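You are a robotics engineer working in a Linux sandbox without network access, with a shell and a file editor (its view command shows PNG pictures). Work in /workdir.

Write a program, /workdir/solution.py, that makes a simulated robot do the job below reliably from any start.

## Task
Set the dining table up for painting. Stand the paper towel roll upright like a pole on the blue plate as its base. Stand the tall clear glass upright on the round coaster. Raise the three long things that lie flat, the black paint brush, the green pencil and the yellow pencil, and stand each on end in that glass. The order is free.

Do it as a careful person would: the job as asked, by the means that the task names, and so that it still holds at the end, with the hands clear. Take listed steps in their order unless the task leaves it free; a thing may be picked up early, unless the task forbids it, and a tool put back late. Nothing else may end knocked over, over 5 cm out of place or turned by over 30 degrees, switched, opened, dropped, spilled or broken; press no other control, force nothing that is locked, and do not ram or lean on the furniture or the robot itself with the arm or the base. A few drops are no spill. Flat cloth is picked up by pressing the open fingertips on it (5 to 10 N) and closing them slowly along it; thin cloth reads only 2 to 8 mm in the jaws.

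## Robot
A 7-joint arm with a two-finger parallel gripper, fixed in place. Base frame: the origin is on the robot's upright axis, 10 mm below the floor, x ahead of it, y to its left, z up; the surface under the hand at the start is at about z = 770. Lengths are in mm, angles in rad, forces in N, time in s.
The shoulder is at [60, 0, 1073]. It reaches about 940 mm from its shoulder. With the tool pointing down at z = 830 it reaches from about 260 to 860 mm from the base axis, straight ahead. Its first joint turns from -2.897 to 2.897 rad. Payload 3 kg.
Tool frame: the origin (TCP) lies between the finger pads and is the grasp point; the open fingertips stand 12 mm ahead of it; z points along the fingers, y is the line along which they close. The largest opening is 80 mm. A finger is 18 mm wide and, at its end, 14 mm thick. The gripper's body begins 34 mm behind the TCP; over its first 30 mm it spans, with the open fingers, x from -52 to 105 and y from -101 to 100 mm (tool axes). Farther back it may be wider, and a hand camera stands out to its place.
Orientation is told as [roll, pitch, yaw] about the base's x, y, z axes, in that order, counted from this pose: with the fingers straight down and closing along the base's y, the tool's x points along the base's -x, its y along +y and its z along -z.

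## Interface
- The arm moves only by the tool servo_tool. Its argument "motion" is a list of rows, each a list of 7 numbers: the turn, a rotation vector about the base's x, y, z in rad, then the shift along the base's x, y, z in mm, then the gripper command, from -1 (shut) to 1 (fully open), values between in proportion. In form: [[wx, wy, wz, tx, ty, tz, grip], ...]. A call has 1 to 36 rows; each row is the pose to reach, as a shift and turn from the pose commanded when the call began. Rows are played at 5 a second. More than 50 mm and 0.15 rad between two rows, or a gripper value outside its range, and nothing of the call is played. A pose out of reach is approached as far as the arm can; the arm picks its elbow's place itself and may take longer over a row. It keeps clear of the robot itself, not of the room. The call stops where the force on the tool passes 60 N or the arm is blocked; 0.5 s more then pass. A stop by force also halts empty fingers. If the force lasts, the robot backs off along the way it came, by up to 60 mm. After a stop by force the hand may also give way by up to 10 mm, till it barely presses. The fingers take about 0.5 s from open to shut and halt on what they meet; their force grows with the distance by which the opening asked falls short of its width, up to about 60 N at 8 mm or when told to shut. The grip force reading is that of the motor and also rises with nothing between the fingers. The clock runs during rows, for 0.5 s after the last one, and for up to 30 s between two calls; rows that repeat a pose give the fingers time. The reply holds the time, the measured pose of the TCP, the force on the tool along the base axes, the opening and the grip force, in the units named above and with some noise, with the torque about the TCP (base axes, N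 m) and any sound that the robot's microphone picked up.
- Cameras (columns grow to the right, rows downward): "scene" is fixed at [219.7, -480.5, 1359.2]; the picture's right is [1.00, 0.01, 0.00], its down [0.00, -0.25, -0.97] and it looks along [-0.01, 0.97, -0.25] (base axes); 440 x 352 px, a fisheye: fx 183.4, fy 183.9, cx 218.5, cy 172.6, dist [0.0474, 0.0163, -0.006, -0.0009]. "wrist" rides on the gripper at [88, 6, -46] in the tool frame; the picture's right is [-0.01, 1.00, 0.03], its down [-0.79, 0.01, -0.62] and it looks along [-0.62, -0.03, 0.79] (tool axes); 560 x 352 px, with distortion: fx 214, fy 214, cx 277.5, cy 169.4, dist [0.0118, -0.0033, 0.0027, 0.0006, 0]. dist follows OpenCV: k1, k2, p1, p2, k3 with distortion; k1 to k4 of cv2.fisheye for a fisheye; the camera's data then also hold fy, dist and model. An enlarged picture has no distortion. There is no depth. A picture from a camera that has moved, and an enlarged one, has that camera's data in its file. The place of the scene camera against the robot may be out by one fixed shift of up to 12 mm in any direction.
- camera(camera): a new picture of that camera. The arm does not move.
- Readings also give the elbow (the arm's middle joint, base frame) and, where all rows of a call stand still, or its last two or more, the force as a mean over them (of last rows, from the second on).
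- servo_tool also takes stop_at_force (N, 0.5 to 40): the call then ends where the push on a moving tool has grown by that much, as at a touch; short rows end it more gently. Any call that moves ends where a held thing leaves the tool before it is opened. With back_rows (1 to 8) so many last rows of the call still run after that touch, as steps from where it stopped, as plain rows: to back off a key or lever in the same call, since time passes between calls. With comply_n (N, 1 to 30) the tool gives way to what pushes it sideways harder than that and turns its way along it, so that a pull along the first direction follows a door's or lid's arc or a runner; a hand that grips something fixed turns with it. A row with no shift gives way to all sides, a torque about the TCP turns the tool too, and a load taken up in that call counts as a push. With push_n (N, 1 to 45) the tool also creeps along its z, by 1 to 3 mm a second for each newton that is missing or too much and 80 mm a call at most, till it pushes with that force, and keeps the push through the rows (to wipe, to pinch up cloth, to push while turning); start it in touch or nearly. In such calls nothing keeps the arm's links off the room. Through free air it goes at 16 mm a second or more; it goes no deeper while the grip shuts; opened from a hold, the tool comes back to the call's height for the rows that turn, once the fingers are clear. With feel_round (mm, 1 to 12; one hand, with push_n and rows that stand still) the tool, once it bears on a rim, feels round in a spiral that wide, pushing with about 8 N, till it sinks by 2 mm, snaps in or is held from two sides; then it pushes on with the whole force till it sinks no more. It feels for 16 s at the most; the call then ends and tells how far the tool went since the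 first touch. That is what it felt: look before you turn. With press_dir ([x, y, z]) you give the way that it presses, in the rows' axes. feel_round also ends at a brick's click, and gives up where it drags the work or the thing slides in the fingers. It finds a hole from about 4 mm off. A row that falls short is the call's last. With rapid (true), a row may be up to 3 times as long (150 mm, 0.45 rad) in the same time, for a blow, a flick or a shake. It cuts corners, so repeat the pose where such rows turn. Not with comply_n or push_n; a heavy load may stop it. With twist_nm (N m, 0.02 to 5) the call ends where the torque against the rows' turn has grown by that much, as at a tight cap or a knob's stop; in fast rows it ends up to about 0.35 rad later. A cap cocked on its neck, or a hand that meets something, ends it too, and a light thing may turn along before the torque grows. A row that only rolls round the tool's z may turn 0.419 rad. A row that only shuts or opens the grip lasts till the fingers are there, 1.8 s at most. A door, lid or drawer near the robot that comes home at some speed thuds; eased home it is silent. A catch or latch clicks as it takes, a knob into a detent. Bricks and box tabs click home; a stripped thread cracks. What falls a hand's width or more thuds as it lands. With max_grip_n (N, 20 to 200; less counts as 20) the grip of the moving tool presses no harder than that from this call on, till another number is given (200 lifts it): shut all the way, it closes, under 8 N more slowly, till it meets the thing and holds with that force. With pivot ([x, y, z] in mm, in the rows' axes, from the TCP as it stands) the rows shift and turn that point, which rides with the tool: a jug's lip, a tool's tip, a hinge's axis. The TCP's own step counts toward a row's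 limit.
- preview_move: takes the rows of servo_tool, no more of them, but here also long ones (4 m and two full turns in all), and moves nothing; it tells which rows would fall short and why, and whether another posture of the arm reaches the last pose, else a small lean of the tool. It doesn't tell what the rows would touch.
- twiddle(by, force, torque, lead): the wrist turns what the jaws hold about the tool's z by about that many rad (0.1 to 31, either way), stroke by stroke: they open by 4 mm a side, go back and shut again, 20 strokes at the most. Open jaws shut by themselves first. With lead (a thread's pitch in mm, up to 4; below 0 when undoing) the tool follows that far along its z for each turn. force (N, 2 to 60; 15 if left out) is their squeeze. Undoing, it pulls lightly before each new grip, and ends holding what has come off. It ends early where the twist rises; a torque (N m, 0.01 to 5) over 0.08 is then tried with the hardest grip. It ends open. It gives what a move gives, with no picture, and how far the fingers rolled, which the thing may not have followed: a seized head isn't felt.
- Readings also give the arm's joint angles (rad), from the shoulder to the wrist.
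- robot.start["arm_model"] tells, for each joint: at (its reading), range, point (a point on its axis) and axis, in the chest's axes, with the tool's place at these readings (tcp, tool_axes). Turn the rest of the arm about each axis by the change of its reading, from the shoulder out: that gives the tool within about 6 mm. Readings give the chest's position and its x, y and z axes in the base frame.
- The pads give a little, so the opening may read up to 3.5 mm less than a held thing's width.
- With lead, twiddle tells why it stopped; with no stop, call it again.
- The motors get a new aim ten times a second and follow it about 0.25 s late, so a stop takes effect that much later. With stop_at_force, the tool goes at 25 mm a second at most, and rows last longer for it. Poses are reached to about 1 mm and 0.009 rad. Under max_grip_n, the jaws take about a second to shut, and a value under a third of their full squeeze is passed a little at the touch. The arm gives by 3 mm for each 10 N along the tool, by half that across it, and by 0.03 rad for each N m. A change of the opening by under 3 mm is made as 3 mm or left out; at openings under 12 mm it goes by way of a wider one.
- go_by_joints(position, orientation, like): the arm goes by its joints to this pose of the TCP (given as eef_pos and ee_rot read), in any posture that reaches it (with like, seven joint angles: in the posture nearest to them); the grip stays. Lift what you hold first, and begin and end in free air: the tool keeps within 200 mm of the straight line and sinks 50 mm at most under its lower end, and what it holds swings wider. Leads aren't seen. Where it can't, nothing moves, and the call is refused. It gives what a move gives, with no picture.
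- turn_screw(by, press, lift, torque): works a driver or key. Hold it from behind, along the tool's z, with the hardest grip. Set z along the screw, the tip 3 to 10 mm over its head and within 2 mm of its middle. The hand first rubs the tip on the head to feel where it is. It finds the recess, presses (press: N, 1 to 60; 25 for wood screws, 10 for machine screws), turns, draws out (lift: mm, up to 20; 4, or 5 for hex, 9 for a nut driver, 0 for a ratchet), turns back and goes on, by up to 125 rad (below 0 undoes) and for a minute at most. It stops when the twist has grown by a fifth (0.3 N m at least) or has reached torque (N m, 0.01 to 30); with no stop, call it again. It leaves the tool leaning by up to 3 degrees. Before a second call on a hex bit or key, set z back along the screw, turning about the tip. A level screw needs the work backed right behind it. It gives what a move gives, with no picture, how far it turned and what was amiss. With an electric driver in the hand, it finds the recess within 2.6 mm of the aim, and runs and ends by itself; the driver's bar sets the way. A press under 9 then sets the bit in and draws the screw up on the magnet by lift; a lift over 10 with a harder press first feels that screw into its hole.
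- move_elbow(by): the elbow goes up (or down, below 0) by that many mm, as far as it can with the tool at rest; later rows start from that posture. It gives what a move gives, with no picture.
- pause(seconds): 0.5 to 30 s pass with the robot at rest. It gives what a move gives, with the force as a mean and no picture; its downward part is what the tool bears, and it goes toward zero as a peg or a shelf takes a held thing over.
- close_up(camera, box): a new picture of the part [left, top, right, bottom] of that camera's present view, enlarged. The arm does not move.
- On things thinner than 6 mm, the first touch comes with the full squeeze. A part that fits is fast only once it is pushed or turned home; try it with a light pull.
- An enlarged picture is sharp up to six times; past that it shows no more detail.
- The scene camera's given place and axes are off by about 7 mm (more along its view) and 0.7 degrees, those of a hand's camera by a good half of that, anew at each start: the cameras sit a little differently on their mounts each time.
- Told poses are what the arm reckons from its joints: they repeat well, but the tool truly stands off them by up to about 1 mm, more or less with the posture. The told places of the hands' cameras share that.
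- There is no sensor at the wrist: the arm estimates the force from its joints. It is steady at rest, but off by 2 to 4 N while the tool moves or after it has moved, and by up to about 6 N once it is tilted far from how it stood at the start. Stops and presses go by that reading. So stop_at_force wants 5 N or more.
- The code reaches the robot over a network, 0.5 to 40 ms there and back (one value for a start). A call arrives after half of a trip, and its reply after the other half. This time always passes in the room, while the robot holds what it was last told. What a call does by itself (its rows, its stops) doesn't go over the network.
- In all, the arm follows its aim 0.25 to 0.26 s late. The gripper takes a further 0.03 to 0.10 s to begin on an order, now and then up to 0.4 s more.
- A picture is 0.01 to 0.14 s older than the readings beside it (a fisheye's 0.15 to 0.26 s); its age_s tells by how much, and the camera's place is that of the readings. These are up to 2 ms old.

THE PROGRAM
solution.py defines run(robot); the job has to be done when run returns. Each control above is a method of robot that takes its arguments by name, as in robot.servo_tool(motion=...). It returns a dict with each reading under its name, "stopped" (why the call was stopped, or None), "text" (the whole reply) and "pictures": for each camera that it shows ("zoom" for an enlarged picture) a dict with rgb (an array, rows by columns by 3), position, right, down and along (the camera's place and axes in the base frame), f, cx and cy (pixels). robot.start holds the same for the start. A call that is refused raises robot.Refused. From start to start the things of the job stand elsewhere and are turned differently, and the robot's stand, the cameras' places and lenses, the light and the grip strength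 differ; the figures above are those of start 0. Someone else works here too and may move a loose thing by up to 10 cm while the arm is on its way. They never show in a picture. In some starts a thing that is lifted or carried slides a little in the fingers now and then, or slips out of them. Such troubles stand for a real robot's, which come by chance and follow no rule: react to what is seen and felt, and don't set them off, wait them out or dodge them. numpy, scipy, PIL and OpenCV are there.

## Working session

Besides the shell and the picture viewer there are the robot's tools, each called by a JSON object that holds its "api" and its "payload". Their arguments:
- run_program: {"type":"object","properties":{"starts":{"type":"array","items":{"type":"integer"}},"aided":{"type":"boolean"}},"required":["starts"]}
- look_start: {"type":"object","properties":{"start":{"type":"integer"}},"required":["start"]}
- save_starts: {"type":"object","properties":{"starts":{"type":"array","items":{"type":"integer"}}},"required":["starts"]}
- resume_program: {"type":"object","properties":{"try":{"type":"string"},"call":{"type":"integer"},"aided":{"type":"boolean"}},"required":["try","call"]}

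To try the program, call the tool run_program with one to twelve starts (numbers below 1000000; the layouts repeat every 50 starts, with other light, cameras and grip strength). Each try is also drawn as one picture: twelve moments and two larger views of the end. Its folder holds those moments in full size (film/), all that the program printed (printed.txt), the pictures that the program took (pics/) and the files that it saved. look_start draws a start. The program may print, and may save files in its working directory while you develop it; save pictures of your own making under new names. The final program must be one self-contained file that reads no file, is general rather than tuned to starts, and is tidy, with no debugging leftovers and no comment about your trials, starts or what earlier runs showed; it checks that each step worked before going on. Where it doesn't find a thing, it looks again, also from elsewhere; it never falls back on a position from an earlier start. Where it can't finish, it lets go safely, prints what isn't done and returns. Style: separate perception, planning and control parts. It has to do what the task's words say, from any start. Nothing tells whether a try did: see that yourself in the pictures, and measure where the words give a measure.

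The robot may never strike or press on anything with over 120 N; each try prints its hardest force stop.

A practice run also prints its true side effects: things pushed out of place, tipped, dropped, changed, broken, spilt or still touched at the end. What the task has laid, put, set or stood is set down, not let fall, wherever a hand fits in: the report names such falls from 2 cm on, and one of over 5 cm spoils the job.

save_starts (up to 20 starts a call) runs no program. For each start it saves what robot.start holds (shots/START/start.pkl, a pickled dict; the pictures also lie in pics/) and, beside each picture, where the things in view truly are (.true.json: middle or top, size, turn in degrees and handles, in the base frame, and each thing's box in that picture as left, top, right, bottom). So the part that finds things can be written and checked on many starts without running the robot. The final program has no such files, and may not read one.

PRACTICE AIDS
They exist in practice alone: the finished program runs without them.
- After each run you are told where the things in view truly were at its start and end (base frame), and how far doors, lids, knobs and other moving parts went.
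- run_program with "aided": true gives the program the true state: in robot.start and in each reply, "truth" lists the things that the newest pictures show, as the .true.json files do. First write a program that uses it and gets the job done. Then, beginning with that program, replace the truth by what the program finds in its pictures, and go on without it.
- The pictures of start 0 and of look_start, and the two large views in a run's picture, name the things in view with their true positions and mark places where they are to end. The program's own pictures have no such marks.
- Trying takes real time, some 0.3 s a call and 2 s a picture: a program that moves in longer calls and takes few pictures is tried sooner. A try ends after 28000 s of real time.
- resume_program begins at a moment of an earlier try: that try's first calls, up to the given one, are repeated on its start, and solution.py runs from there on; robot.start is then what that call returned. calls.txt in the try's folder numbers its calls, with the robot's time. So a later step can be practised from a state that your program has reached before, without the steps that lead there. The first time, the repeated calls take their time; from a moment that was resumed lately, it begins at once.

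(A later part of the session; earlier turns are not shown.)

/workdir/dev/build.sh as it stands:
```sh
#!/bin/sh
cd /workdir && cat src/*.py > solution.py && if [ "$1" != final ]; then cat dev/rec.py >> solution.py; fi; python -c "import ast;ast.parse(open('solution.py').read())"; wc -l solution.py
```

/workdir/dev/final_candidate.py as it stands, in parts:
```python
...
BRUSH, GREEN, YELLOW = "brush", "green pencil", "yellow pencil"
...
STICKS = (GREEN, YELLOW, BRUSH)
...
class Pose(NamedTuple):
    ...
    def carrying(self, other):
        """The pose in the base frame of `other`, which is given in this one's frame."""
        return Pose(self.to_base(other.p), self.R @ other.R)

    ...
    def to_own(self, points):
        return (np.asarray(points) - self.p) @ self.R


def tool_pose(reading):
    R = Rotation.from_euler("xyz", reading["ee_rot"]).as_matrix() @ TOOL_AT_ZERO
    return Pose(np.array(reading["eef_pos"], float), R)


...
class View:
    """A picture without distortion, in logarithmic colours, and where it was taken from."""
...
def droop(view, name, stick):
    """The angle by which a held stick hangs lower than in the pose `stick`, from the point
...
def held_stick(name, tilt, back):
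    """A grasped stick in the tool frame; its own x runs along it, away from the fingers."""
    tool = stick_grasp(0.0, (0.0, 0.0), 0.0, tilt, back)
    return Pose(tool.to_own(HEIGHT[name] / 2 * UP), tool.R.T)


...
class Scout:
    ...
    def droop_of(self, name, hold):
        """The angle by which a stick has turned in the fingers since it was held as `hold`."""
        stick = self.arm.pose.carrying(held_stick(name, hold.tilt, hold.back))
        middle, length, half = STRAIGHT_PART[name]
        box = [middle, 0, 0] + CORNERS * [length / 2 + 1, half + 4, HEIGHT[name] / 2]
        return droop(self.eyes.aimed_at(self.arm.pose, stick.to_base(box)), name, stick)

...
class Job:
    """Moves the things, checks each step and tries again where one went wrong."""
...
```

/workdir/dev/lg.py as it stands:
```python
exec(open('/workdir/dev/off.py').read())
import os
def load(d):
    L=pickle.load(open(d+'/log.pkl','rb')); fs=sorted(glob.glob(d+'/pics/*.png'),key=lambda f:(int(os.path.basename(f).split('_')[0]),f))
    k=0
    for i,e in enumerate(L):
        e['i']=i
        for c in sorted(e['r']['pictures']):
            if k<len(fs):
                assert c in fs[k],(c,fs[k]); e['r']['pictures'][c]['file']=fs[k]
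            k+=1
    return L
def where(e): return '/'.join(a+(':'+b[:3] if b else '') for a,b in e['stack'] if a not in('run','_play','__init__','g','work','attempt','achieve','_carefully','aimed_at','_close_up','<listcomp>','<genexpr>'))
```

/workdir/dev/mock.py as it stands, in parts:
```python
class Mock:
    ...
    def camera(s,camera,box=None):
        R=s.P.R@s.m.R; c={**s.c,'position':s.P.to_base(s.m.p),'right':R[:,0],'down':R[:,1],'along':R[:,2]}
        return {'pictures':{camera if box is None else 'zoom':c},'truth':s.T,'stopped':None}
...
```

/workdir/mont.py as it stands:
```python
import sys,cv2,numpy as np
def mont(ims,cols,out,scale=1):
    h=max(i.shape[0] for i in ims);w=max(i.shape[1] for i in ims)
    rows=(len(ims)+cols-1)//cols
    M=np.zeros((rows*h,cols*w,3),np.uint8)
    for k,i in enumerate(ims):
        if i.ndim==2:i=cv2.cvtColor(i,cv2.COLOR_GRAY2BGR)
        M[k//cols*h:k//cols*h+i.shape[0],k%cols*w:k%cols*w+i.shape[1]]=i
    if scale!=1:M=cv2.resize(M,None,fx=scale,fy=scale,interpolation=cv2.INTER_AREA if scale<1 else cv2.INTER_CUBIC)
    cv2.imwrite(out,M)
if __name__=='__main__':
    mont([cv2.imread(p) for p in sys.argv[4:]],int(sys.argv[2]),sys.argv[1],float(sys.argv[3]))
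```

View /tmp/s.png

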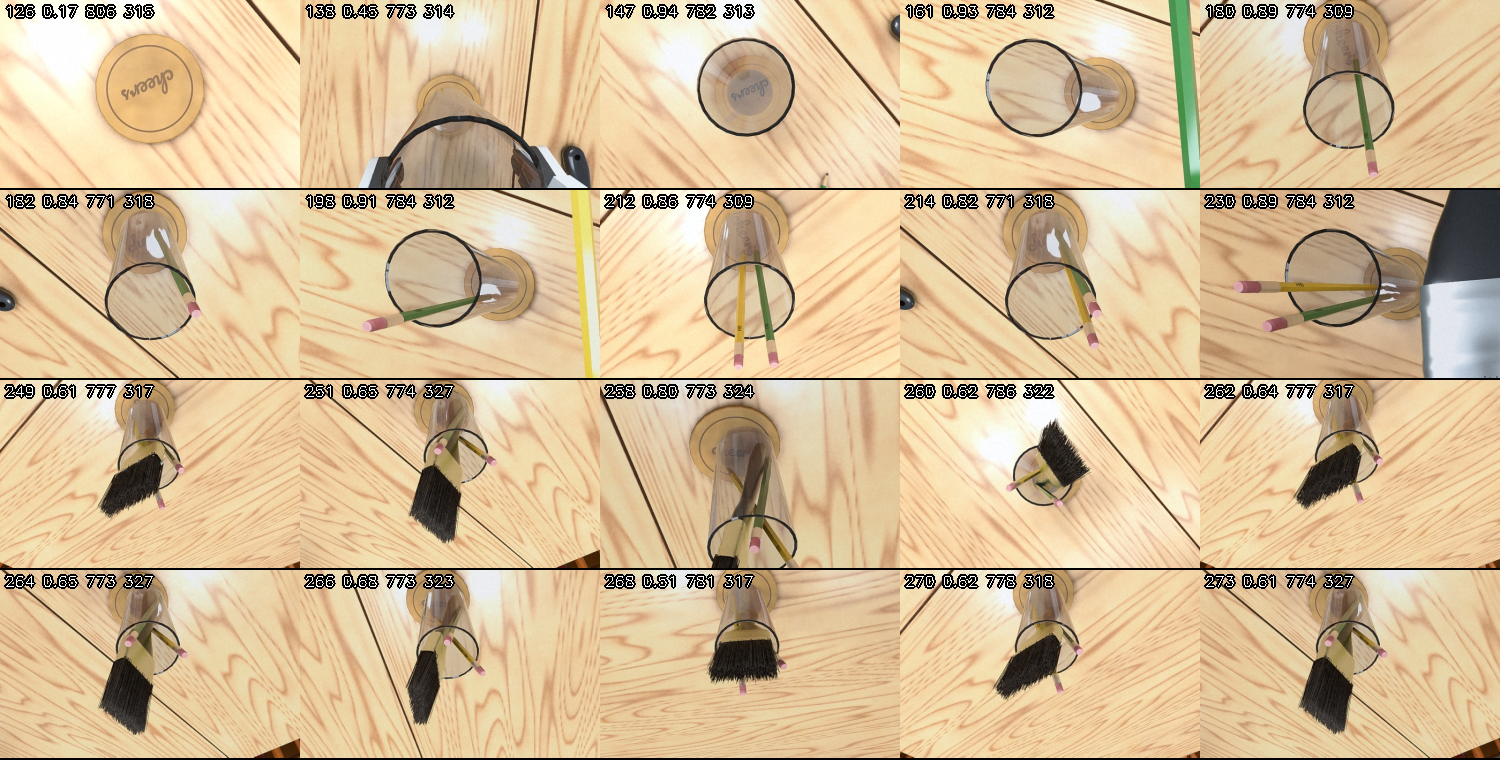

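```bash
cd /workdir && export OMP_NUM_THREADS=1 OPENBLAS_NUM_THREADS=1 && sed -n 198,222p runs/059_start563/calls.txt | tr '\n' ';'; ls runs/059_start563/pics | awk -F_ '$1>=222 && $1<=250' | grep png | tr '\n' ' '; cat dev/show.py dev/resume.py; grep -n -E "brush|touch <_insert|_insert" runs/057_start546/dbg.txt | tail -22
```

```text
198 324.8 s go_by_joints;199 327.7 s go_by_joints;200 327.7 s close_up;201 330.7 s go_by_joints;202 332.3 s go_by_joints;203 332.3 s close_up;204 334.8 s servo_tool;205 335.5 s servo_tool;206 337.3 s servo_tool;207 338.0 s servo_tool;208 345.8 s servo_tool;209 346.9 s servo_tool;210 347.6 s servo_tool;211 348.8 s servo_tool;212 349.9 s servo_tool;213 351.8 s servo_tool;214 353.3 s servo_tool;215 354.5 s servo_tool;216 355.3 s go_by_joints;217 357.5 s go_by_joints;218 357.5 s close_up;219 360.6 s go_by_joints;220 360.6 s close_up;221 362.6 s go_by_joints;222 362.6 s close_up;230_zoom.png 233_zoom.png 249_zoom.png exec(open('/workdir/dev/lg.py').read())
L=load(sys.argv[1]); a,b=int(sys.argv[2]),int(sys.argv[3]); names=sys.argv[4:]
for e in L[a:b+1]:
    r=e['r']; o=[e['i'],where(e)[-34:]]
    if 'eef_pos' in r and e['call']!='close_up': o+=['t%.1f'%r['clock'],np.round(r['eef_pos']),'F',np.round(r['contact_force'],1),'w',r['gripper_width'],(r['stopped'] or '')[11:32]]
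    if 'zoom' in r['pictures']: o.append(os.path.basename(r['pictures']['zoom'].get('file','?')))
    for t in r.get('truth',[]):
        if any(n in t['name'] for n in names): o+=[t['name'][:7],[int(x) for x in t['centre']],t['tilt'],int(t['foot_top_z'][0])]
    print(*o)
# resume.py RUN CALL experiment.py : builds solution.py with a Job restored from a log
exec(open('/workdir/dev/lg.py').read())
import base64
L=pickle.load(open('runs/%s/log.pkl'%sys.argv[1],'rb')); i=int(sys.argv[2])
blob=base64.b64encode(pickle.dumps((L[0]['r'],L[i+1]['world']))).decode()
s=''.join(open(f).read() for f in sorted(glob.glob('src/*.py')))+'''
import pickle,base64
def restored(robot):
    st,w=pickle.loads(base64.b64decode(%r)); st['pictures']['wrist']['rgb']=np.zeros((352,560,3),np.uint8)
    class R:
        start=st
        def __getattr__(s,n): return getattr(robot,n)
    j=Job(R()); j.arm.__init__(robot,j.planner); W=j.world
    W.table=w['table']; W.things={n:Thing(*t[:2]) for n,t in w['things'].items()}; W.standing=w['standing']; W.outline=w['outline']; W.wood=w.get('wood'); j.scout.eyes.correction=Pose(*w['corr'])
    return j
'''%blob+open(sys.argv[3]).read()
open('solution.py','w').write(s)
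20:46 search brush<find_on_table 0.81 (566.1 -301.5 h303)
100:187 travel <_insert Move(c1.0 h300 t0.50)
102:190 touch <_insert -0.87
116:219 travel <_insert Move(c1.2 h315 t0.50)
119:222 travel <_insert Move(c1.0 h315 t0.44)
121:225 touch <_insert -1.54
127:237 search brush<find_near 0.88 (565.7 -301.1 h303)
129:240 still_there brush<confirm True
134:249 travel <_insert Move(c2.9 h255 t0.50)
135:250 droop brush<droop_of 0.12
136:250 PRINT brush: it has turned in the fingers by 7 degrees<_has_turned brush: it has turned in the fingers by 7 degrees
137:252 travel <_insert Move(c2.7 h255 t0.62)
138:253 droop brush<droop_of 0.04
139:255 touch <_insert 1.40
142:265 search_in_glass brush<seen_in_glass 0.77 [[13, 7, 9], [-23, 3, 226]]
164:294 search_in_glass brush<seen_in_glass 0.75 [[-7, 13, 9], [-9, 0, 229]]
168:296 search_in_glass brush<seen_in_glass 0.68 [[13, 7, 9], [25, -5, 228]]
```

```bash
cd /workdir && cat > solution.py <<'E'
def run(robot):
    s=robot.start
    print({k:s[k] for k in ('eef_pos','ee_rot','contact_force','gripper_width','stopped')})
    robot.camera(camera='wrist')
E
export OMP_NUM_THREADS=1; python dev/show.py runs/057_start546 252 262
```

```text
252 _insert:bru/travel/swing/_swing_to t350.4 [ 606.  186. 1174.] F [-0.6 -0.6 -0.4] w 49.2 
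253 t:bru/_has_turned:bru/droop_of:bru 285_zoom.png
254 ck:bru/_insert:bru/touch_down/feel t358.5 [607. 186. 993.] F [ 0.3 -1.5 -1.3] w 49.2 
255 ck:bru/_insert:bru/touch_down/feel t361.4 [607. 186. 970.] F [ 0.3 -1.7 -0.7] w 49.2 row 12: the force on 
256 _stick:bru/_insert:bru/move/follow t362.2 [607. 186. 970.] F [ 0.5 -1.6 -0.9] w 49.2 
257 u/_insert:bru/_release:bru/open_to t363.1 [606. 186. 970.] F [ 0.6 -1.3 -1.5] w 55.2 
258 u/_insert:bru/_release:bru/open_to t364.2 [607. 187. 970.] F [ 0.1 -1.4 -1.3] w 63.2 
259 _stick:bru/_insert:bru/move/follow t366.2 [ 591.  129. 1016.] F [ 0.  -0.4 -1.4] w 63.2 
260 k:bru/_insert:bru/_withdraw/follow t367.9 [ 592.  129. 1076.] F [ 0.1 -1.8 -0.5] w 63.2 
261 :bru/_insert:bru/_withdraw/open_to t369.1 [ 592.  129. 1076.] F [-0.4 -1.9 -0.7] w 80.0 
262 look_at:gla/travel/swing/_swing_to t371.2 [ 637.  129. 1082.] F [-2.  -0.3 -0.1] w 80.0 
```

{"api": "resume_program", "payload": {"try": "059_start563", "call": 203}}

```text
start 563: the program ran to its end; ended at 332 s after 1 calls; force stops 0; side effects: paint brush is still touched; picture: runs/060_start563/film.png
truly, at the start (base frame, mm): paper towel roll middle [929.0, -19.0, 901.0], turned -135.0 degrees; waffle plate middle [694.0, -210.0, 774.0], turned -56.0 degrees; water glass middle [718.0, 540.0, 832.0], turned -17.0 degrees; coaster middle [776.0, 314.0, 765.0], turned 79.0 degrees; paint brush middle [649.0, 74.0, 770.0], turned -153.0 degrees; pencil middle [581.0, 360.0, 766.0], turned -50.0 degrees; pencil middle [482.0, 263.0, 766.0], turned -175.0 degrees
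truly, at the end (base frame, mm): paper towel roll middle [693.0, -213.0, 914.0], turned -142.0 degrees; waffle plate middle [693.0, -215.0, 774.0], turned -55.0 degrees; water glass middle [777.0, 315.0, 839.0], turned -20.0 degrees; coaster middle [776.0, 314.0, 765.0], turned 79.0 degrees; paint brush middle [777.0, 325.0, 1090.0], turned -90.0 degrees
{'eef_pos': [776.7, 307.1, 1171.3], 'ee_rot': [-0.002, -1.028, 1.571], 'contact_force': [1.4, 0.5, -1.5], 'gripper_width': 49.3, 'stopped': None}
```

{"api": "resume_program", "payload": {"try": "059_start563", "call": 206}}

```text
start 563: the program ran to its end; ended at 337 s after 1 calls; force stops 0; side effects: paint brush is still touched; picture: runs/061_start563/film.png
truly, at the start (base frame, mm): paper towel roll middle [929.0, -19.0, 901.0], turned -135.0 degrees; waffle plate middle [694.0, -210.0, 774.0], turned -56.0 degrees; water glass middle [718.0, 540.0, 832.0], turned -17.0 degrees; coaster middle [776.0, 314.0, 765.0], turned 79.0 degrees; paint brush middle [649.0, 74.0, 770.0], turned -153.0 degrees; pencil middle [581.0, 360.0, 766.0], turned -50.0 degrees; pencil middle [482.0, 263.0, 766.0], turned -175.0 degrees
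truly, at the end (base frame, mm): paper towel roll middle [693.0, -213.0, 914.0], turned -142.0 degrees; waffle plate middle [693.0, -215.0, 774.0], turned -55.0 degrees; water glass middle [777.0, 315.0, 839.0], turned -20.0 degrees; coaster middle [776.0, 314.0, 765.0], turned 79.0 degrees; paint brush middle [777.0, 327.0, 1056.0], turned -91.0 degrees
{'eef_pos': [776.7, 307.6, 1135.8], 'ee_rot': [-0.005, -1.04, 1.574], 'contact_force': [1.9, -0.7, -1.2], 'gripper_width': 49.3, 'stopped': "stopped in row 3: the force on the tool changed by as much as was asked; the commanded pose now lies on the row's line, as far along as the tool got"}
```

{"api": "resume_program", "payload": {"try": "059_start563", "call": 209}}

```text
start 563: the program ran to its end; ended at 341 s after 1 calls; force stops 0; side effects: paint brush is still touched; picture: runs/062_start563/film.png
truly, at the start (base frame, mm): paper towel roll middle [929.0, -19.0, 901.0], turned -135.0 degrees; waffle plate middle [694.0, -210.0, 774.0], turned -56.0 degrees; water glass middle [718.0, 540.0, 832.0], turned -17.0 degrees; coaster middle [776.0, 314.0, 765.0], turned 79.0 degrees; paint brush middle [649.0, 74.0, 770.0], turned -153.0 degrees; pencil middle [581.0, 360.0, 766.0], turned -50.0 degrees; pencil middle [482.0, 263.0, 766.0], turned -175.0 degrees
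truly, at the end (base frame, mm): paper towel roll middle [693.0, -213.0, 914.0], turned -142.0 degrees; waffle plate middle [693.0, -215.0, 774.0], turned -55.0 degrees; water glass middle [777.0, 315.0, 839.0], turned -20.0 degrees; coaster middle [776.0, 314.0, 765.0], turned 79.0 degrees; paint brush middle [776.0, 327.0, 1040.0], turned -89.0 degrees
{'eef_pos': [776.1, 307.9, 1120.4], 'ee_rot': [0.003, -1.035, 1.567], 'contact_force': [2.0, 0.3, 0.4], 'gripper_width': 49.3, 'stopped': "stopped in row 6: the force on the tool changed by as much as was asked; the commanded pose now lies on the row's line, as far along as the tool got"}
```

{"api": "resume_program", "payload": {"try": "059_start563", "call": 212}}

```text
start 563: the program ran to its end; ended at 343 s after 1 calls; force stops 0; side effects: paint brush is still touched; picture: runs/063_start563/film.png
truly, at the start (base frame, mm): paper towel roll middle [929.0, -19.0, 901.0], turned -135.0 degrees; waffle plate middle [694.0, -210.0, 774.0], turned -56.0 degrees; water glass middle [718.0, 540.0, 832.0], turned -17.0 degrees; coaster middle [776.0, 314.0, 765.0], turned 79.0 degrees; paint brush middle [649.0, 74.0, 770.0], turned -153.0 degrees; pencil middle [581.0, 360.0, 766.0], turned -50.0 degrees; pencil middle [482.0, 263.0, 766.0], turned -175.0 degrees
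truly, at the end (base frame, mm): paper towel roll middle [693.0, -213.0, 914.0], turned -142.0 degrees; waffle plate middle [693.0, -215.0, 774.0], turned -55.0 degrees; water glass middle [777.0, 316.0, 839.0], turned -20.0 degrees; coaster middle [776.0, 314.0, 765.0], turned 79.0 degrees; paint brush middle [778.0, 312.0, 1033.0], turned -87.0 degrees
{'eef_pos': [776.4, 306.9, 1120.6], 'ee_rot': [0.003, -1.033, 1.567], 'contact_force': [1.8, 0.9, -1.1], 'gripper_width': 63.4, 'stopped': None}
```

```bash
cd /workdir && cat > solution.py <<'E'
def run(robot):
    for c in ('wrist','scene'):
        r=robot.camera(camera=c)
        for t in r['truth']:
            if t['name'] in ('paint brush','pencil'): print(t)
E
export OMP_NUM_THREADS=1; grep -E "search glass" runs/057_start546/dbg.txt | tr '\n' ';'; ls dev; grep -h "droop brush" runs/04[1-4]*/dbg.txt runs/05*/dbg.txt | awk '{print $4}' | sort -n | uniq -c | tr '\n' ';'
```

```text
43 search glass<find_on_table 0.66 (809.5 336.2 h0);46 search glass<find_near 0.91 (809.7 336.0 h0);155 search glass<find_near 0.90 (809.3 336.2 h0);157 search glass<find_near 0.92 (810.1 335.0 h0);159 search glass<find_near 0.80 (809.9 336.1 h0);172 search glass<find_near 0.91 (609.2 193.9 h0);186 search glass<find_near 0.95 (609.0 193.8 h0);215 search glass<find_near 0.87 (609.6 194.2 h0);247 search glass<find_near 0.79 (609.1 194.5 h0);290 search glass<find_near 0.83 (613.8 193.5 h0);aided.py
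base0.py
build.sh
d.sh
d1.py
droop.pkl
droop.py
droop2.pkl
e1.py
e2.py
e3.py
e4.py
e5.py
e6.py
e7.py
e8.py
e9.py
ed.py
ends.py
final_candidate.py
g.py
inhand.py
kin0.py
lay.py
lg.py
mock.py
off.py
outl.py
pic.py
rec.py
resume.py
show.py
starts.pkl
t_blue.py
t_blue2.py
t_cal.py
t_false.py
t_local.py
t_mock.py
t_plan.py
t_start.py
t_sticks.py
t_survey.py
uv.py
vw.py
      1 -0.22;      1 -0.12;      1 -0.10;      1 -0.07;      1 -0.06;      2 -0.04;      1 -0.03;      2 -0.02;      2 -0.01;      2 -0.00;      6 0.00;      6 0.01;     12 0.02;      1 0.03;      5 0.04;      2 0.05;      5 0.06;      4 0.07;      2 0.08;      1 0.09;      1 0.11;      1 0.12;      1 0.13;      1 0.18;      1 0.20;      1 0.24;
```

{"api": "resume_program", "payload": {"try": "059_start563", "call": 203, "aided": true}}

```text
start 563: the program ran to its end; ended at 332 s after 2 calls; force stops 0; side effects: paint brush is still touched; picture: runs/064_start563/film.png
truly, at the start (base frame, mm): paper towel roll middle [929.0, -19.0, 901.0], turned -135.0 degrees; waffle plate middle [694.0, -210.0, 774.0], turned -56.0 degrees; water glass middle [718.0, 540.0, 832.0], turned -17.0 degrees; coaster middle [776.0, 314.0, 765.0], turned 79.0 degrees; paint brush middle [649.0, 74.0, 770.0], turned -153.0 degrees; pencil middle [581.0, 360.0, 766.0], turned -50.0 degrees; pencil middle [482.0, 263.0, 766.0], turned -175.0 degrees
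truly, at the end (base frame, mm): paper towel roll middle [693.0, -213.0, 914.0], turned -142.0 degrees; waffle plate middle [693.0, -215.0, 774.0], turned -55.0 degrees; water glass middle [777.0, 315.0, 839.0], turned -20.0 degrees; coaster middle [776.0, 314.0, 765.0], turned 79.0 degrees; paint brush middle [777.0, 325.0, 1090.0], turned -90.0 degrees
{'name': 'paint brush', 'centre': [777.0, 325.0, 1090.0], 'size': [220.0, 51.0, 17.0], 'yaw': -90.0, 'tilt': 97, 'foot_top_z': [980.0, 1201.0], 'handles': [[777.0, 334.0, 1027.0]]}
{'name': 'paint brush', 'centre': [777.0, 325.0, 1090.0], 'size': [220.0, 51.0, 17.0], 'yaw': -90.0, 'tilt': 97, 'foot_top_z': [980.0, 1201.0], 'handles': [[777.0, 334.0, 1026.0]]}
```

View /workdir/runs/059_start563/pics/233_zoom.png

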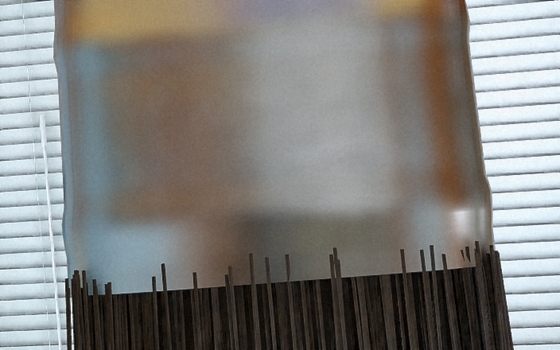

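```bash
cd /workdir && export OMP_NUM_THREADS=1 OPENBLAS_NUM_THREADS=1 && dev/build.sh final; cat dev/droop.py dev/inhand.py dev/aided.py | cut -c1-260; python - <<'E'
import pickle
for f in ('droop','droop2'):
    D=pickle.load(open('/workdir/dev/%s.pkl'%f,'rb')); print(f,type(D),len(D)); x=D[0] if isinstance(D,list) else next(iter(D.items())); print([type(a).__name__ if not isinstance(a,(str,float,int)) else a for a in (x.values() if isinstance(x,dict) else x)])
E
```

```text
2162 solution.py
def droop5(view,name,held,gam=1.0,tol=0.04,part=None):
    first,last,half=part or STRAIGHT_PART[name]; along=np.linspace(first,last,60); step=0.02
    c=blurred((np.exp(view.colour)/267)**gam,1.0)
    ends=[];sc=[]
    for side in (-1,1):
        across=side*(half-0.3)+np.arange(-2.2,2.2,step)
        P=np.stack(np.broadcast_arrays(along[:,None],across,1.0 if name!=BRUSH else 7.),-1)
        px=view.pixels(held.to_base(P))
        strip=np.dstack([ndimage.map_coordinates(c[...,k],[px[...,1],px[...,0]],order=1,mode='nearest') for k in range(3)])
        g=np.linalg.norm(ndimage.gaussian_filter1d(strip,4,axis=1,order=1),axis=-1)
        peaks=(g==ndimage.maximum_filter1d(g,21,axis=1))*g/(g+0.0008)
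        e=np.float32(ndimage.gaussian_filter1d(peaks,tol/step,axis=1))*tol/step*2.5
        best=[]
        for sl in np.arange(-45,45,0.5):
            w=cv2.warpAffine(e,np.float32([[1,sl/29.5,-sl],[0,1,0]]),e.shape[::-1],None,cv2.INTER_LINEAR|cv2.WARP_INVERSE_MAP).mean(0)
            best.append((w.max(),across[w.argmax()],sl*step))
        s,y,k=max(best); sc.append(s); ends.append(held.to_base([[first,y-k,P[0,0,2]],[last,y+k,P[0,0,2]]])-view.pose.p)
    d=np.cross(np.cross(*ends[0]),np.cross(*ends[1]))@held.R
    return np.arctan(-d[2]/d[0]),min(sc)
exec(open('/workdir/dev/lg.py').read())
for d in sys.argv[1:]:
    L=load(d); print(d); last={}; ref=None
    for e in L:
        r=e['r']
        if 'eef_pos' in r: P=tool_pose(r); w=r['gripper_width']; ff=r['finger_force']
        if r['stopped'] and 'as much as' not in r['stopped']: print('  ',e['i'],where(e),r['stopped'][:60],'z',round(P.p[2]),'w',w,{k:v for k,v in r.items() if 'ound' in k or 'hear' in k})
        if ff<5: ref=None
        for t in r.get('truth',[]):
            c=np.array(t['centre']); rel=P.to_own(c); n=t['name']
            held=ff>5 and n=={0:'pencil',1:'paint brush',2:'paper towel roll',3:'water glass'}[int(np.searchsorted([20,52.5,63],w))] and np.linalg.norm(rel)<170 and (ref is None and np.linalg.norm(rel)<(170 if 'roll' in n else 90) or ref is not None and np.lin
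            if held:
                if ref is not None and np.linalg.norm(rel-ref)>2.5: print('  ',e['i'],where(e),'SLID',n,np.round(ref),'->',np.round(rel),'w',w); ref=rel
                if ref is None: ref=rel
            elif n!='pencil' and n in last and np.linalg.norm(c-last[n])>8: print('  ',e['i'],where(e),'MOVED',n,c-last[n],'tilt',t['tilt'],'hand at',round(np.linalg.norm(rel)),'t',r.get('clock'))
            last[n]=c
NAMES={'paper towel roll':ROLL,'waffle plate':PLATE,'water glass':GLASS,'coaster':COASTER,'paint brush':BRUSH}
_out=open('dbg.txt','w')
def dbg(*a): print(*a,file=_out,flush=True)
class Job:
    def __init__(s,robot):
        s.robot=robot; s.arm=Arm(robot); c=robot.start['pictures']['wrist']; tool=s.arm.pose; s.cam=c
        s.mount=Pose(tool.to_own(c['position']),tool.R.T@np.column_stack([c['right'],c['down'],c['along']]))
        s.plan=Planner(s.arm.kin,s.mount); s.world=World(762.); s.T={}; s.load=NO_LOAD; s.note(robot.start); s.heading=None
    def note(s,r):
        pens=[t for t in r['truth'] if t['name']=='pencil']
        for t in r['truth']:
            if t['name'] in NAMES: s.T[NAMES[t['name']]]=t
        if len(pens)==2: s.T[GREEN],s.T[YELLOW]=pens
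        elif pens and GREEN in s.T:
            n=min(PENCILS,key=lambda n:np.linalg.norm(np.array(s.T[n]['centre'])-pens[0]['centre']))
            if np.linalg.norm(np.array(s.T[n]['centre'])-pens[0]['centre'])<110: s.T[n]=pens[0]
    def take(s,name):
        t=s.T[name]; old=s.world.things.get(name)
        s.world.things[name]=new=Thing(np.array(t['centre'][:2]),np.radians(t['yaw'])+(np.pi if name==BRUSH else 0),max(0,t['centre'][2]-HEIGHT[name]/2-s.world.table))
        return distance(old.xy,new.xy) if old else 0
    def shot(s,pts=None):
        r=s.robot.camera(camera='wrist'); s.note(r)
        if pts is not None:
            c=r['pictures']['wrist']; d=np.array(pts)-c['position']; z=d@c['along']
            u=c['cx']+c['f']*(d@c['right'])/z; v=c['cy']+c['f']*(d@c['down'])/z
            b=[int(max(0,u.min())),int(max(0,v.min())),int(min(560,u.max())),int(min(352,v.max()))]
            if b[2]>b[0]+10 and b[3]>b[1]+10: s.note(s.robot.close_up(camera='wrist',box=b))
    def tiles(s):
        for x,y in itertools.product((0,270),(0,170)): s.note(s.robot.close_up(camera='wrist',box=[x,y,x+290,y+182]))
    def travel(s,moves):
        for m in moves[:5]:
            way=s.plan.way(s.arm.joints,m.joints,Obstacles(s.world),np.vstack([hand_balls(s.arm.width),s.load]))
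            if way is not None:
                for q in way:
                    if not s.arm.swing_to(q): raise Trouble('swing stopped %s'%s.arm.reading['stopped'])
                return m
        raise Trouble('no way')
    def locate(s,name,near=()):
        size={ROLL:85,PLATE:115,GLASS:60,COASTER:70}.get(name,125); c=s.world.top_of(name)
        reach={ROLL:200,GLASS:220}.get(name,330)
        s.travel(s.plan.viewpoints(s.world,name,c,size*.8,reach,[s.arm.joints,*near],s.load))
        s.shot([c+size*level(a) for a in HEADINGS]); return s.take(name)
    def survey(s):
        ds=np.radians([-70,-35,0,35,70])
        if bearing(s.arm.pose.p)>0: ds=ds[::-1]
        for d in ds:
            s.travel(s.plan.overview(s.world,d,s.arm.joints)); s.tiles()
        s.world.table=min(t['foot_top_z'][0] for t in s.T.values())
        s.note(s.robot.camera(camera='scene'))
        for n in s.T: s.take(n)
        s.world.outline=cv2.convexHull(np.array([t.xy+90*level(a)[:2] for t in s.world.things.values() for a in HEADINGS],np.float32))
        b=bearing(np.mean([t.xy for t in s.world.things.values()],0)); c=at_height(SHOULDER+520*level(b),s.world.table)
        for h,t in ((b-np.pi/2,0.15),(b,0.7)):
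            s.travel(s.plan.cross_view(s.world,b,h,s.arm.joints)); s.tiles()
            s.shot()
        for n in s.T: s.take(n)
    def column(s,name):
        arm,w=s.arm,s.world; base=BASE_OF[name]
        s.locate(base); s.locate(name)
        pick=s.plan.column_pick(w,name,w.on_base(name),arm.joints)
        if not pick: raise Trouble('no pick')
        arm.open_to(OPENING[name]); s.travel([pick]); s.shot()
        if s.take(name)>3: raise Trouble('moved at hover')
        g=pick.poses[-1]; arm.follow(g.raised(40))
        if arm.feel(g): dbg('met',arm.pose.p-g.p)
        arm.grip(35); dbg(name,'width',arm.width,pick.tilt)
        carry=s.plan.column_carry(w,name,w.on_base(name),pick,arm.aim,arm.joints)
        s.shot()
        if not (arm.follow(carry.poses[1],speed=50) and arm.follow(*carry.poses[2:],speed=100)): raise Trouble('carry stopped %s'%arm.reading['stopped'])
        s.shot(); s.note(s.robot.camera(camera='scene'))
        if s.take(base)>3:
            dbg('base moved'); carry=s.plan.column_carry(w,name,w.on_base(name),pick,arm.aim,arm.joints); arm.follow(*carry.poses[1:],speed=100); s.shot()
        end=column_grasp(name,w.with_placed(name).top_of(name),carry.heading,pick.tilt,pick.side)
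        dbg('touch',arm.touch_down(end,8)); arm.open_to(OPENING[name]); arm.follow(arm.aim.raised(60),speed=60)
        s.shot(); s.take(name); s.locate(name); dbg(name,'off',distance(w.things[name].xy,w.things[base].xy),s.T[name]['tilt'])
    def grab(s,name,pick):
        arm=s.arm
        arm.open_to(OPENING[name]); s.travel([pick]); s.shot()
        if s.take(name)>3: raise Trouble('moved at hover')
        g=pick.poses[-1]; arm.follow(g.raised(22)); dbg(name,'touch',arm.touch_down(g,8),pick.tilt); arm.follow(arm.aim.raised(0.4))
        arm.grip(50); dbg('width',arm.width); s.shot()
        c=s.world.foot_of(name)+HEIGHT[name]/2*UP; d=level(pick.heading)*LENGTH[name]/2
        ends=arm.pose.to_own([c+d,c-d]); s.load=balls_along(*ends,26 if name==BRUSH else 5); del s.world.things[name]
        if not arm.follow(g.raised(STICK_HOVER),speed=80) or arm.width<3: raise Trouble('lift stopped %s'%arm.reading['stopped'])
        return ends
    def free(s,name,final):
        arm=s.arm
        s.locate(name); sh=s.plan.stick_shift(s.world,final,name,arm.joints)
        if sh:
            dbg('shift',name); s.grab(name,sh[0]); s.travel([sh[1]]); arm.follow(sh[1].poses[-1].raised(20)); arm.touch_down(sh[1].poses[-1],8); arm.open_to(OPENING[name]); s.load=NO_LOAD
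            s.world.things[name]=sh[2]
        else:
            m=s.plan.rake(s.world,name,arm.joints); dbg('rake',name,m.tilt); arm.open_to(80); s.travel([m]); arm.follow(m.poses[1].raised(20)); arm.touch_down(m.poses[1],8); arm.follow(arm.aim.raised(1.5))
            dbg(arm.feel(arm.aim.shifted(m.poses[2].p-m.poses[1].p),force=12,speed=25),arm.reading['contact_force'])
            s.shot(); dbg(s.take(name))
        arm.follow(arm.aim.raised(STICK_HOVER))
    def stick(s,name):
        arm,w=s.arm,s.world
        if not s.plan.stick_pick(w,name,arm.joints): s.free(name,w)
        s.locate(name,[s.plan.stick_pick(w,name,arm.joints).joints])
        pick=s.plan.stick_pick(w,name,arm.joints); ends=s.grab(name,pick)
        ins=s.heading is not None and s.plan.insertions(w,name,pick.tilt,[s.heading]) or s.plan.insertions(w,name,pick.tilt)
        s.locate(GLASS,[ins[0].joints])
        m=s.travel(s.plan.insertions(w,name,pick.tilt,[ins[0].heading])); 
        if s.heading is None: s.heading=m.heading
        s.shot()
        for y in (0,160): s.note(s.robot.close_up(camera='wrist',box=[130,y,430,y+190]))
        k={GREEN:-1,YELLOW:1,BRUSH:0}[name]; h=level(s.heading)
        low=k*16*h+GLASS_FLOOR*UP; rim=k*27*h+140*UP; ax=(rim-low)/np.linalg.norm(rim-low)
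        R=turn(np.cross(UP,ax))@m.poses[0].R
        end=Pose(w.foot_of(GLASS)+low-R@ends[0],R)
        arm.follow(end.raised(165),end.raised(140),speed=80)
        met=arm.feel(end.raised(10),speed=25); t=arm.touch_down(end,8); dbg(name,'met',met,'touch',t,arm.reading['stopped'])
        arm.follow(arm.aim.raised(0.5)); s.shot()
        arm.open_to(66 if name==BRUSH else 22); s.load=NO_LOAD; w.standing[name]=np.array([low,low+ax*LENGTH[name]])
        arm.follow(arm.aim.shifted(-75*R[:,2]),speed=60); s.shot()
        arm.open_to(80); s.locate(GLASS)
        for n in w.standing: t=s.T[n]; dbg('   ',n,np.round(turn([0,0,-s.heading])@(t['centre']-w.foot_of(GLASS))),t['tilt'])
def run(robot):
    j=Job(robot); j.survey()
    final=j.world.with_placed(ROLL).with_placed(GLASS)
    for n in STICKS:
        if not j.plan.stick_pick(final,n,j.arm.joints) and distance(j.world.things[n].xy,SHOULDER)<750: j.free(n,final)
    for n in (ROLL,GLASS,*STICKS):
        for k in range(3):
            try:
                (j.stick if n in STICKS else j.column)(n); break
            except Trouble as e:
                print(n,'TROUBLE',e); dbg(n,'TROUBLE',e); j.shot(); j.arm.open_to(80); j.load=NO_LOAD; j.arm.follow(j.arm.aim.raised(60)); j.shot(); j.note(robot.camera(camera='scene')); j.take(n); dbg(j.T[n])
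droop <class 'list'> 113
['499:149', 'green pencil', 'dict', 'tuple', 'tuple', 0.3, np.float64(0.0032472686363360648), 86]
droop2 <class 'list'> 26
['499:135', 'green pencil', 'tuple', 'tuple', 'list', 0.3]
```

```bash
cd /workdir && export OMP_NUM_THREADS=1 OPENBLAS_NUM_THREADS=1 && python - <<'E'
exec(open('/workdir/dev/uv.py').read())
import json
f='runs/059_start563/pics/233_zoom.json'; c=json.load(open(f)); im=cv2.imread(f[:-4]+'png'); c['rgb']=im[...,::-1]; v=View(c)
P=tool_pose({'eef_pos': [776.7, 307.1, 1171.3], 'ee_rot': [-0.002, -1.028, 1.571]}); st=P.carrying(held_stick(BRUSH,.5,78.))
print('droop',droop(v,BRUSH,st),'centre in stick frame',st.to_own([777,325,1090.]),'handle',st.to_own([777,334,1026.5]))
for x in pickle.load(open('dev/droop.pkl','rb')):
    if x[1]==BRUSH: print(x[0],x[5],round(x[6],3),x[7],end='; ')
E
cat > /tmp/exp.py <<'E'

_ts=Job._take_stick; _chk=Job._check_width
def _check_width(self,least,most):
    f=_sys._getframe(1); n=f.f_locals.get('name')
    if n in STICKS and self.arm.width>3:
        self.scout.droop_of(n,self.hold or f.f_locals['pick']); self.arm.robot.camera(camera='wrist')
    _chk(self,least,most)
Job._check_width=_check_width
_ht=Job._has_turned
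def _has_turned(self,name):
    self.arm.robot.camera(camera='wrist'); return _ht(self,name)
Job._has_turned=_has_turned
Job.undone=lambda s:[]
E
dev/build.sh; cat /tmp/exp.py >> solution.py
```

```text
droop 0.1576572385115379 centre in stick frame [  2.45997824   0.18900277 -15.01644006] handle [ 65.51674972   0.10982344 -26.72486867]
2211 solution.pyTraceback (most recent call last):
  File "<stdin>", line 7, in <module>
KeyError: 1
```

{"api": "run_program", "payload": {"starts": [563,546,550,542,557,565,544,545,561,491], "aided": true}}

```text
start 563: the program ran to its end; ended at 309 s after 212 calls; force stops 0; side effects: none; picture: runs/065_start563/film.png
truly, at the start (base frame, mm): paper towel roll middle [929.0, -19.0, 901.0], turned -135.0 degrees; waffle plate middle [694.0, -210.0, 774.0], turned -56.0 degrees; water glass middle [718.0, 540.0, 832.0], turned -17.0 degrees; coaster middle [776.0, 314.0, 765.0], turned 79.0 degrees; paint brush middle [649.0, 74.0, 770.0], turned -153.0 degrees; pencil middle [581.0, 360.0, 766.0], turned -50.0 degrees; pencil middle [482.0, 263.0, 766.0], turned -175.0 degrees
truly, at the end (base frame, mm): paper towel roll middle [694.0, -210.0, 914.0], turned -142.0 degrees; waffle plate middle [694.0, -210.0, 774.0], turned -56.0 degrees; water glass middle [778.0, 314.0, 839.0], turned -17.0 degrees; coaster middle [776.0, 314.0, 765.0], turned 79.0 degrees; paint brush middle [778.0, 323.0, 887.0], turned 89.0 degrees; pencil middle [777.0, 337.0, 863.0], turned -96.0 degrees; pencil middle [785.0, 332.0, 862.0], turned -90.0 degrees
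brush: it has turned in the fingers by 4 degrees
The table is set up for painting.

start 546: the program ran to its end; ended at 352 s after 249 calls; force stops 0; side effects: none; picture: runs/065_start546/film.png
truly, at the start (base frame, mm): paper towel roll middle [802.0, 150.0, 904.0], turned -78.0 degrees; waffle plate middle [835.0, -260.0, 778.0], turned 63.0 degrees; water glass middle [810.0, 336.0, 835.0], turned 136.0 degrees; coaster middle [607.0, 196.0, 768.0], turned -36.0 degrees; paint brush middle [566.0, -301.0, 773.0], turned 123.0 degrees; pencil middle [696.0, 479.0, 769.0], turned 82.0 degrees; pencil middle [495.0, 283.0, 769.0], turned -2.0 degrees
truly, at the end (base frame, mm): paper towel roll middle [842.0, -265.0, 917.0], turned -83.0 degrees; waffle plate middle [843.0, -266.0, 778.0], turned 64.0 degrees; water glass middle [610.0, 196.0, 842.0], turned 88.0 degrees; coaster middle [608.0, 196.0, 768.0], turned -36.0 degrees; paint brush middle [609.0, 198.0, 891.0], turned 57.0 degrees; pencil middle [598.0, 214.0, 866.0], turned -64.0 degrees; pencil middle [620.0, 186.0, 862.0], turned 74.0 degrees
green pencil: the green pencil is no longer where it was
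brush: it has turned in the fingers by 8 degrees
The table is set up for painting.

start 550: the program ran to its end; ended at 414 s after 259 calls; force stops 0; side effects: none; picture: runs/065_start550/film.png
truly, at the start (base frame, mm): paper towel roll middle [930.0, -127.0, 909.0], turned -68.0 degrees; waffle plate middle [463.0, -316.0, 782.0], turned 75.0 degrees; water glass middle [827.0, 341.0, 840.0], turned -133.0 degrees; coaster middle [672.0, -10.0, 773.0], turned -169.0 degrees; paint brush middle [405.0, -22.0, 778.0], turned -22.0 degrees; pencil middle [536.0, 393.0, 774.0], turned -68.0 degrees; pencil middle [413.0, 271.0, 774.0], turned 69.0 degrees
truly, at the end (base frame, mm): paper towel roll middle [462.0, -316.0, 924.0], turned -122.0 degrees; waffle plate middle [462.0, -316.0, 782.0], turned 75.0 degrees; water glass middle [673.0, -12.0, 847.0], turned 152.0 degrees; coaster middle [672.0, -10.0, 773.0], turned -169.0 degrees; paint brush middle [673.0, -9.0, 896.0], turned -76.0 degrees; pencil middle [662.0, -25.0, 869.0], turned 34.0 degrees; pencil middle [664.0, 10.0, 871.0], turned 145.0 degrees
towel roll: it does not bear where it should
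The table is set up for painting.

start 542: the program ran to its end; ended at 345 s after 229 calls; force stops 0; side effects: none; picture: runs/065_start542/film.png
truly, at the start (base frame, mm): paper towel roll middle [776.0, -399.0, 901.0], turned -145.0 degrees; waffle plate middle [425.0, -610.0, 774.0], turned 136.0 degrees; water glass middle [751.0, -157.0, 831.0], turned -87.0 degrees; coaster middle [391.0, -120.0, 765.0], turned -45.0 degrees; paint brush middle [260.0, -327.0, 770.0], turned 60.0 degrees; pencil middle [808.0, -19.0, 765.0], turned 58.0 degrees; pencil middle [606.0, -53.0, 765.0], turned -71.0 degrees
truly, at the end (base frame, mm): paper towel roll middle [426.0, -611.0, 915.0], turned -151.0 degrees; waffle plate middle [425.0, -611.0, 774.0], turned 136.0 degrees; water glass middle [390.0, -120.0, 838.0], turned -130.0 degrees; coaster middle [392.0, -120.0, 765.0], turned -45.0 degrees; paint brush middle [394.0, -127.0, 887.0], turned 118.0 degrees; pencil middle [373.0, -103.0, 863.0], turned -49.0 degrees; pencil middle [408.0, -106.0, 862.0], turned 176.0 degrees
The table is set up for painting.

start 557: the program ran to its end; ended at 347 s after 233 calls; force stops 0; side effects: none; picture: runs/065_start557/film.png
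truly, at the start (base frame, mm): paper towel roll middle [852.0, -158.0, 897.0], turned 103.0 degrees; waffle plate middle [606.0, -315.0, 770.0], turned 88.0 degrees; water glass middle [740.0, 209.0, 827.0], turned 46.0 degrees; coaster middle [515.0, 85.0, 761.0], turned 154.0 degrees; paint brush middle [430.0, -133.0, 765.0], turned 96.0 degrees; pencil middle [539.0, 412.0, 761.0], turned 23.0 degrees; pencil middle [400.0, 158.0, 761.0], turned 106.0 degrees
truly, at the end (base frame, mm): paper towel roll middle [606.0, -316.0, 909.0], turned 87.0 degrees; waffle plate middle [607.0, -315.0, 770.0], turned 88.0 degrees; water glass middle [515.0, 86.0, 834.0], turned 46.0 degrees; coaster middle [515.0, 85.0, 761.0], turned 154.0 degrees; paint brush middle [520.0, 81.0, 883.0], turned 135.0 degrees; pencil middle [499.0, 103.0, 859.0], turned 134.0 degrees; pencil middle [491.0, 82.0, 859.0], turned -167.0 degrees
The table is set up for painting.

start 565: the program ran to its end; ended at 420 s after 302 calls; force stops 0; side effects: none; picture: runs/065_start565/film.png
truly, at the start (base frame, mm): paper towel roll middle [917.0, 73.0, 906.0], turned 137.0 degrees; waffle plate middle [745.0, -232.0, 779.0], turned 157.0 degrees; water glass middle [813.0, 222.0, 837.0], turned 151.0 degrees; coaster middle [607.0, 11.0, 770.0], turned 10.0 degrees; paint brush middle [444.0, -185.0, 775.0], turned 74.0 degrees; pencil middle [683.0, 480.0, 771.0], turned 171.0 degrees; pencil middle [520.0, 214.0, 771.0], turned -23.0 degrees
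truly, at the end (base frame, mm): paper towel roll middle [744.0, -233.0, 920.0], turned 135.0 degrees; waffle plate middle [745.0, -232.0, 779.0], turned 157.0 degrees; water glass middle [607.0, 13.0, 844.0], turned 121.0 degrees; coaster middle [607.0, 11.0, 770.0], turned 10.0 degrees; paint brush middle [608.0, 18.0, 893.0], turned -120.0 degrees; pencil middle [607.0, 37.0, 868.0], turned 138.0 degrees; pencil middle [594.0, 36.0, 869.0], turned -83.0 degrees
yellow pencil: the arm was stopped: the held thing left the tool; the commanded pose is now the measured one
yellow pencil: the arm was stopped: the held thing left the tool; the commanded pose is now the measured one
yellow pencil: the arm was stopped: stopped in row 4: the held thing left the tool; the commanded pose is now the measured one
brush: it has turned in the fingers by 5 degrees
The table is set up for painting.

start 544: the program ran to its end; ended at 444 s after 274 calls; force stops 0; side effects: none; picture: runs/065_start544/film.png
truly, at the start (base frame, mm): paper towel roll middle [878.0, 141.0, 899.0], turned -96.0 degrees; waffle plate middle [415.0, -370.0, 772.0], turned 82.0 degrees; water glass middle [661.0, 366.0, 830.0], turned -94.0 degrees; coaster middle [730.0, -20.0, 763.0], turned 66.0 degrees; paint brush middle [584.0, -160.0, 768.0], turned 162.0 degrees; pencil middle [567.0, 274.0, 763.0], turned 0.0 degrees; pencil middle [505.0, 220.0, 763.0], turned -10.0 degrees
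truly, at the end (base frame, mm): paper towel roll middle [410.0, -369.0, 913.0], turned 150.0 degrees; waffle plate middle [410.0, -369.0, 772.0], turned 83.0 degrees; water glass middle [731.0, -21.0, 837.0], turned -94.0 degrees; coaster middle [730.0, -20.0, 763.0], turned 66.0 degrees; paint brush middle [728.0, -27.0, 886.0], turned 76.0 degrees; pencil middle [733.0, 4.0, 861.0], turned 111.0 degrees; pencil middle [716.0, -1.0, 861.0], turned 134.0 degrees
towel roll: it does not bear where it should
green pencil: the arm was stopped: stopped in row 4: the held thing left the tool; the commanded pose is now the measured one
brush: the arm was stopped: the held thing left the tool; the commanded pose is now the measured one
The table is set up for painting.

start 545: the program ran to its end; ended at 430 s after 290 calls; force stops 0; side effects: none; picture: runs/065_start545/film.png
truly, at the start (base frame, mm): paper towel roll middle [741.0, 103.0, 906.0], turned 3.0 degrees; waffle plate middle [766.0, -184.0, 779.0], turned 56.0 degrees; water glass middle [688.0, 466.0, 836.0], turned 120.0 degrees; coaster middle [529.0, -4.0, 770.0], turned 63.0 degrees; paint brush middle [362.0, -118.0, 774.0], turned -109.0 degrees; pencil middle [558.0, 402.0, 770.0], turned 158.0 degrees; pencil middle [470.0, 188.0, 770.0], turned -11.0 degrees
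truly, at the end (base frame, mm): paper towel roll middle [763.0, -184.0, 920.0], turned -44.0 degrees; waffle plate middle [763.0, -184.0, 779.0], turned 56.0 degrees; water glass middle [528.0, -3.0, 843.0], turned 75.0 degrees; coaster middle [529.0, -5.0, 770.0], turned 63.0 degrees; paint brush middle [528.0, 7.0, 891.0], turned 89.0 degrees; pencil middle [512.0, -8.0, 865.0], turned 139.0 degrees
towel roll: the towel roll is no longer where it was
towel roll: it does not bear where it should
yellow pencil: the arm was stopped: stopped in row 4: the held thing left the tool; the commanded pose is now the measured one
yellow pencil: it has turned in the fingers by -5 degrees
yellow pencil: it has turned in the fingers by 5 degrees
brush: it has turned in the fingers by 4 degrees
The table is set up for painting.

start 561: the program ran to its end; ended at 315 s after 225 calls; force stops 0; side effects: none; picture: runs/065_start561/film.png
truly, at the start (base frame, mm): paper towel roll middle [836.0, -69.0, 892.0], turned -103.0 degrees; waffle plate middle [688.0, -324.0, 765.0], turned -37.0 degrees; water glass middle [860.0, 206.0, 822.0], turned 69.0 degrees; coaster middle [597.0, 164.0, 756.0], turned -91.0 degrees; paint brush middle [377.0, -91.0, 761.0], turned -51.0 degrees; pencil middle [563.0, 342.0, 756.0], turned 3.0 degrees; pencil middle [406.0, 196.0, 756.0], turned 34.0 degrees
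truly, at the end (base frame, mm): paper towel roll middle [688.0, -325.0, 905.0], turned -102.0 degrees; waffle plate middle [688.0, -323.0, 765.0], turned -38.0 degrees; water glass middle [597.0, 164.0, 829.0], turned 39.0 degrees; coaster middle [597.0, 164.0, 756.0], turned -91.0 degrees; paint brush middle [599.0, 157.0, 878.0], turned 120.0 degrees; pencil middle [587.0, 187.0, 854.0], turned 104.0 degrees; pencil middle [603.0, 187.0, 854.0], turned -95.0 degrees
towel roll: the towel roll is no longer where it was
The table is set up for painting.

start 491: the program ran to its end; ended at 321 s after 228 calls; force stops 0; side effects: none; picture: runs/065_start491/film.png
truly, at the start (base frame, mm): paper towel roll middle [854.0, 87.0, 892.0], turned -102.0 degrees; waffle plate middle [675.0, -247.0, 765.0], turned 65.0 degrees; water glass middle [767.0, 274.0, 823.0], turned -97.0 degrees; coaster middle [511.0, 154.0, 756.0], turned 64.0 degrees; paint brush middle [419.0, -174.0, 761.0], turned -85.0 degrees; pencil middle [686.0, 495.0, 756.0], turned 0.0 degrees; pencil middle [542.0, 417.0, 756.0], turned 179.0 degrees
truly, at the end (base frame, mm): paper towel roll middle [675.0, -247.0, 906.0], turned -105.0 degrees; waffle plate middle [676.0, -247.0, 765.0], turned 65.0 degrees; water glass middle [512.0, 155.0, 830.0], turned -97.0 degrees; coaster middle [511.0, 154.0, 756.0], turned 64.0 degrees; paint brush middle [505.0, 159.0, 877.0], turned 150.0 degrees; pencil middle [492.0, 167.0, 854.0], turned -32.0 degrees; pencil middle [494.0, 157.0, 853.0], turned 147.0 degrees
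green pencil: it has turned in the fingers by 17 degrees
green pencil: it has turned in the fingers by -17 degrees
brush: the brush is no longer where it was
brush: it has turned in the fingers by 7 degrees
The table is set up for painting.
```

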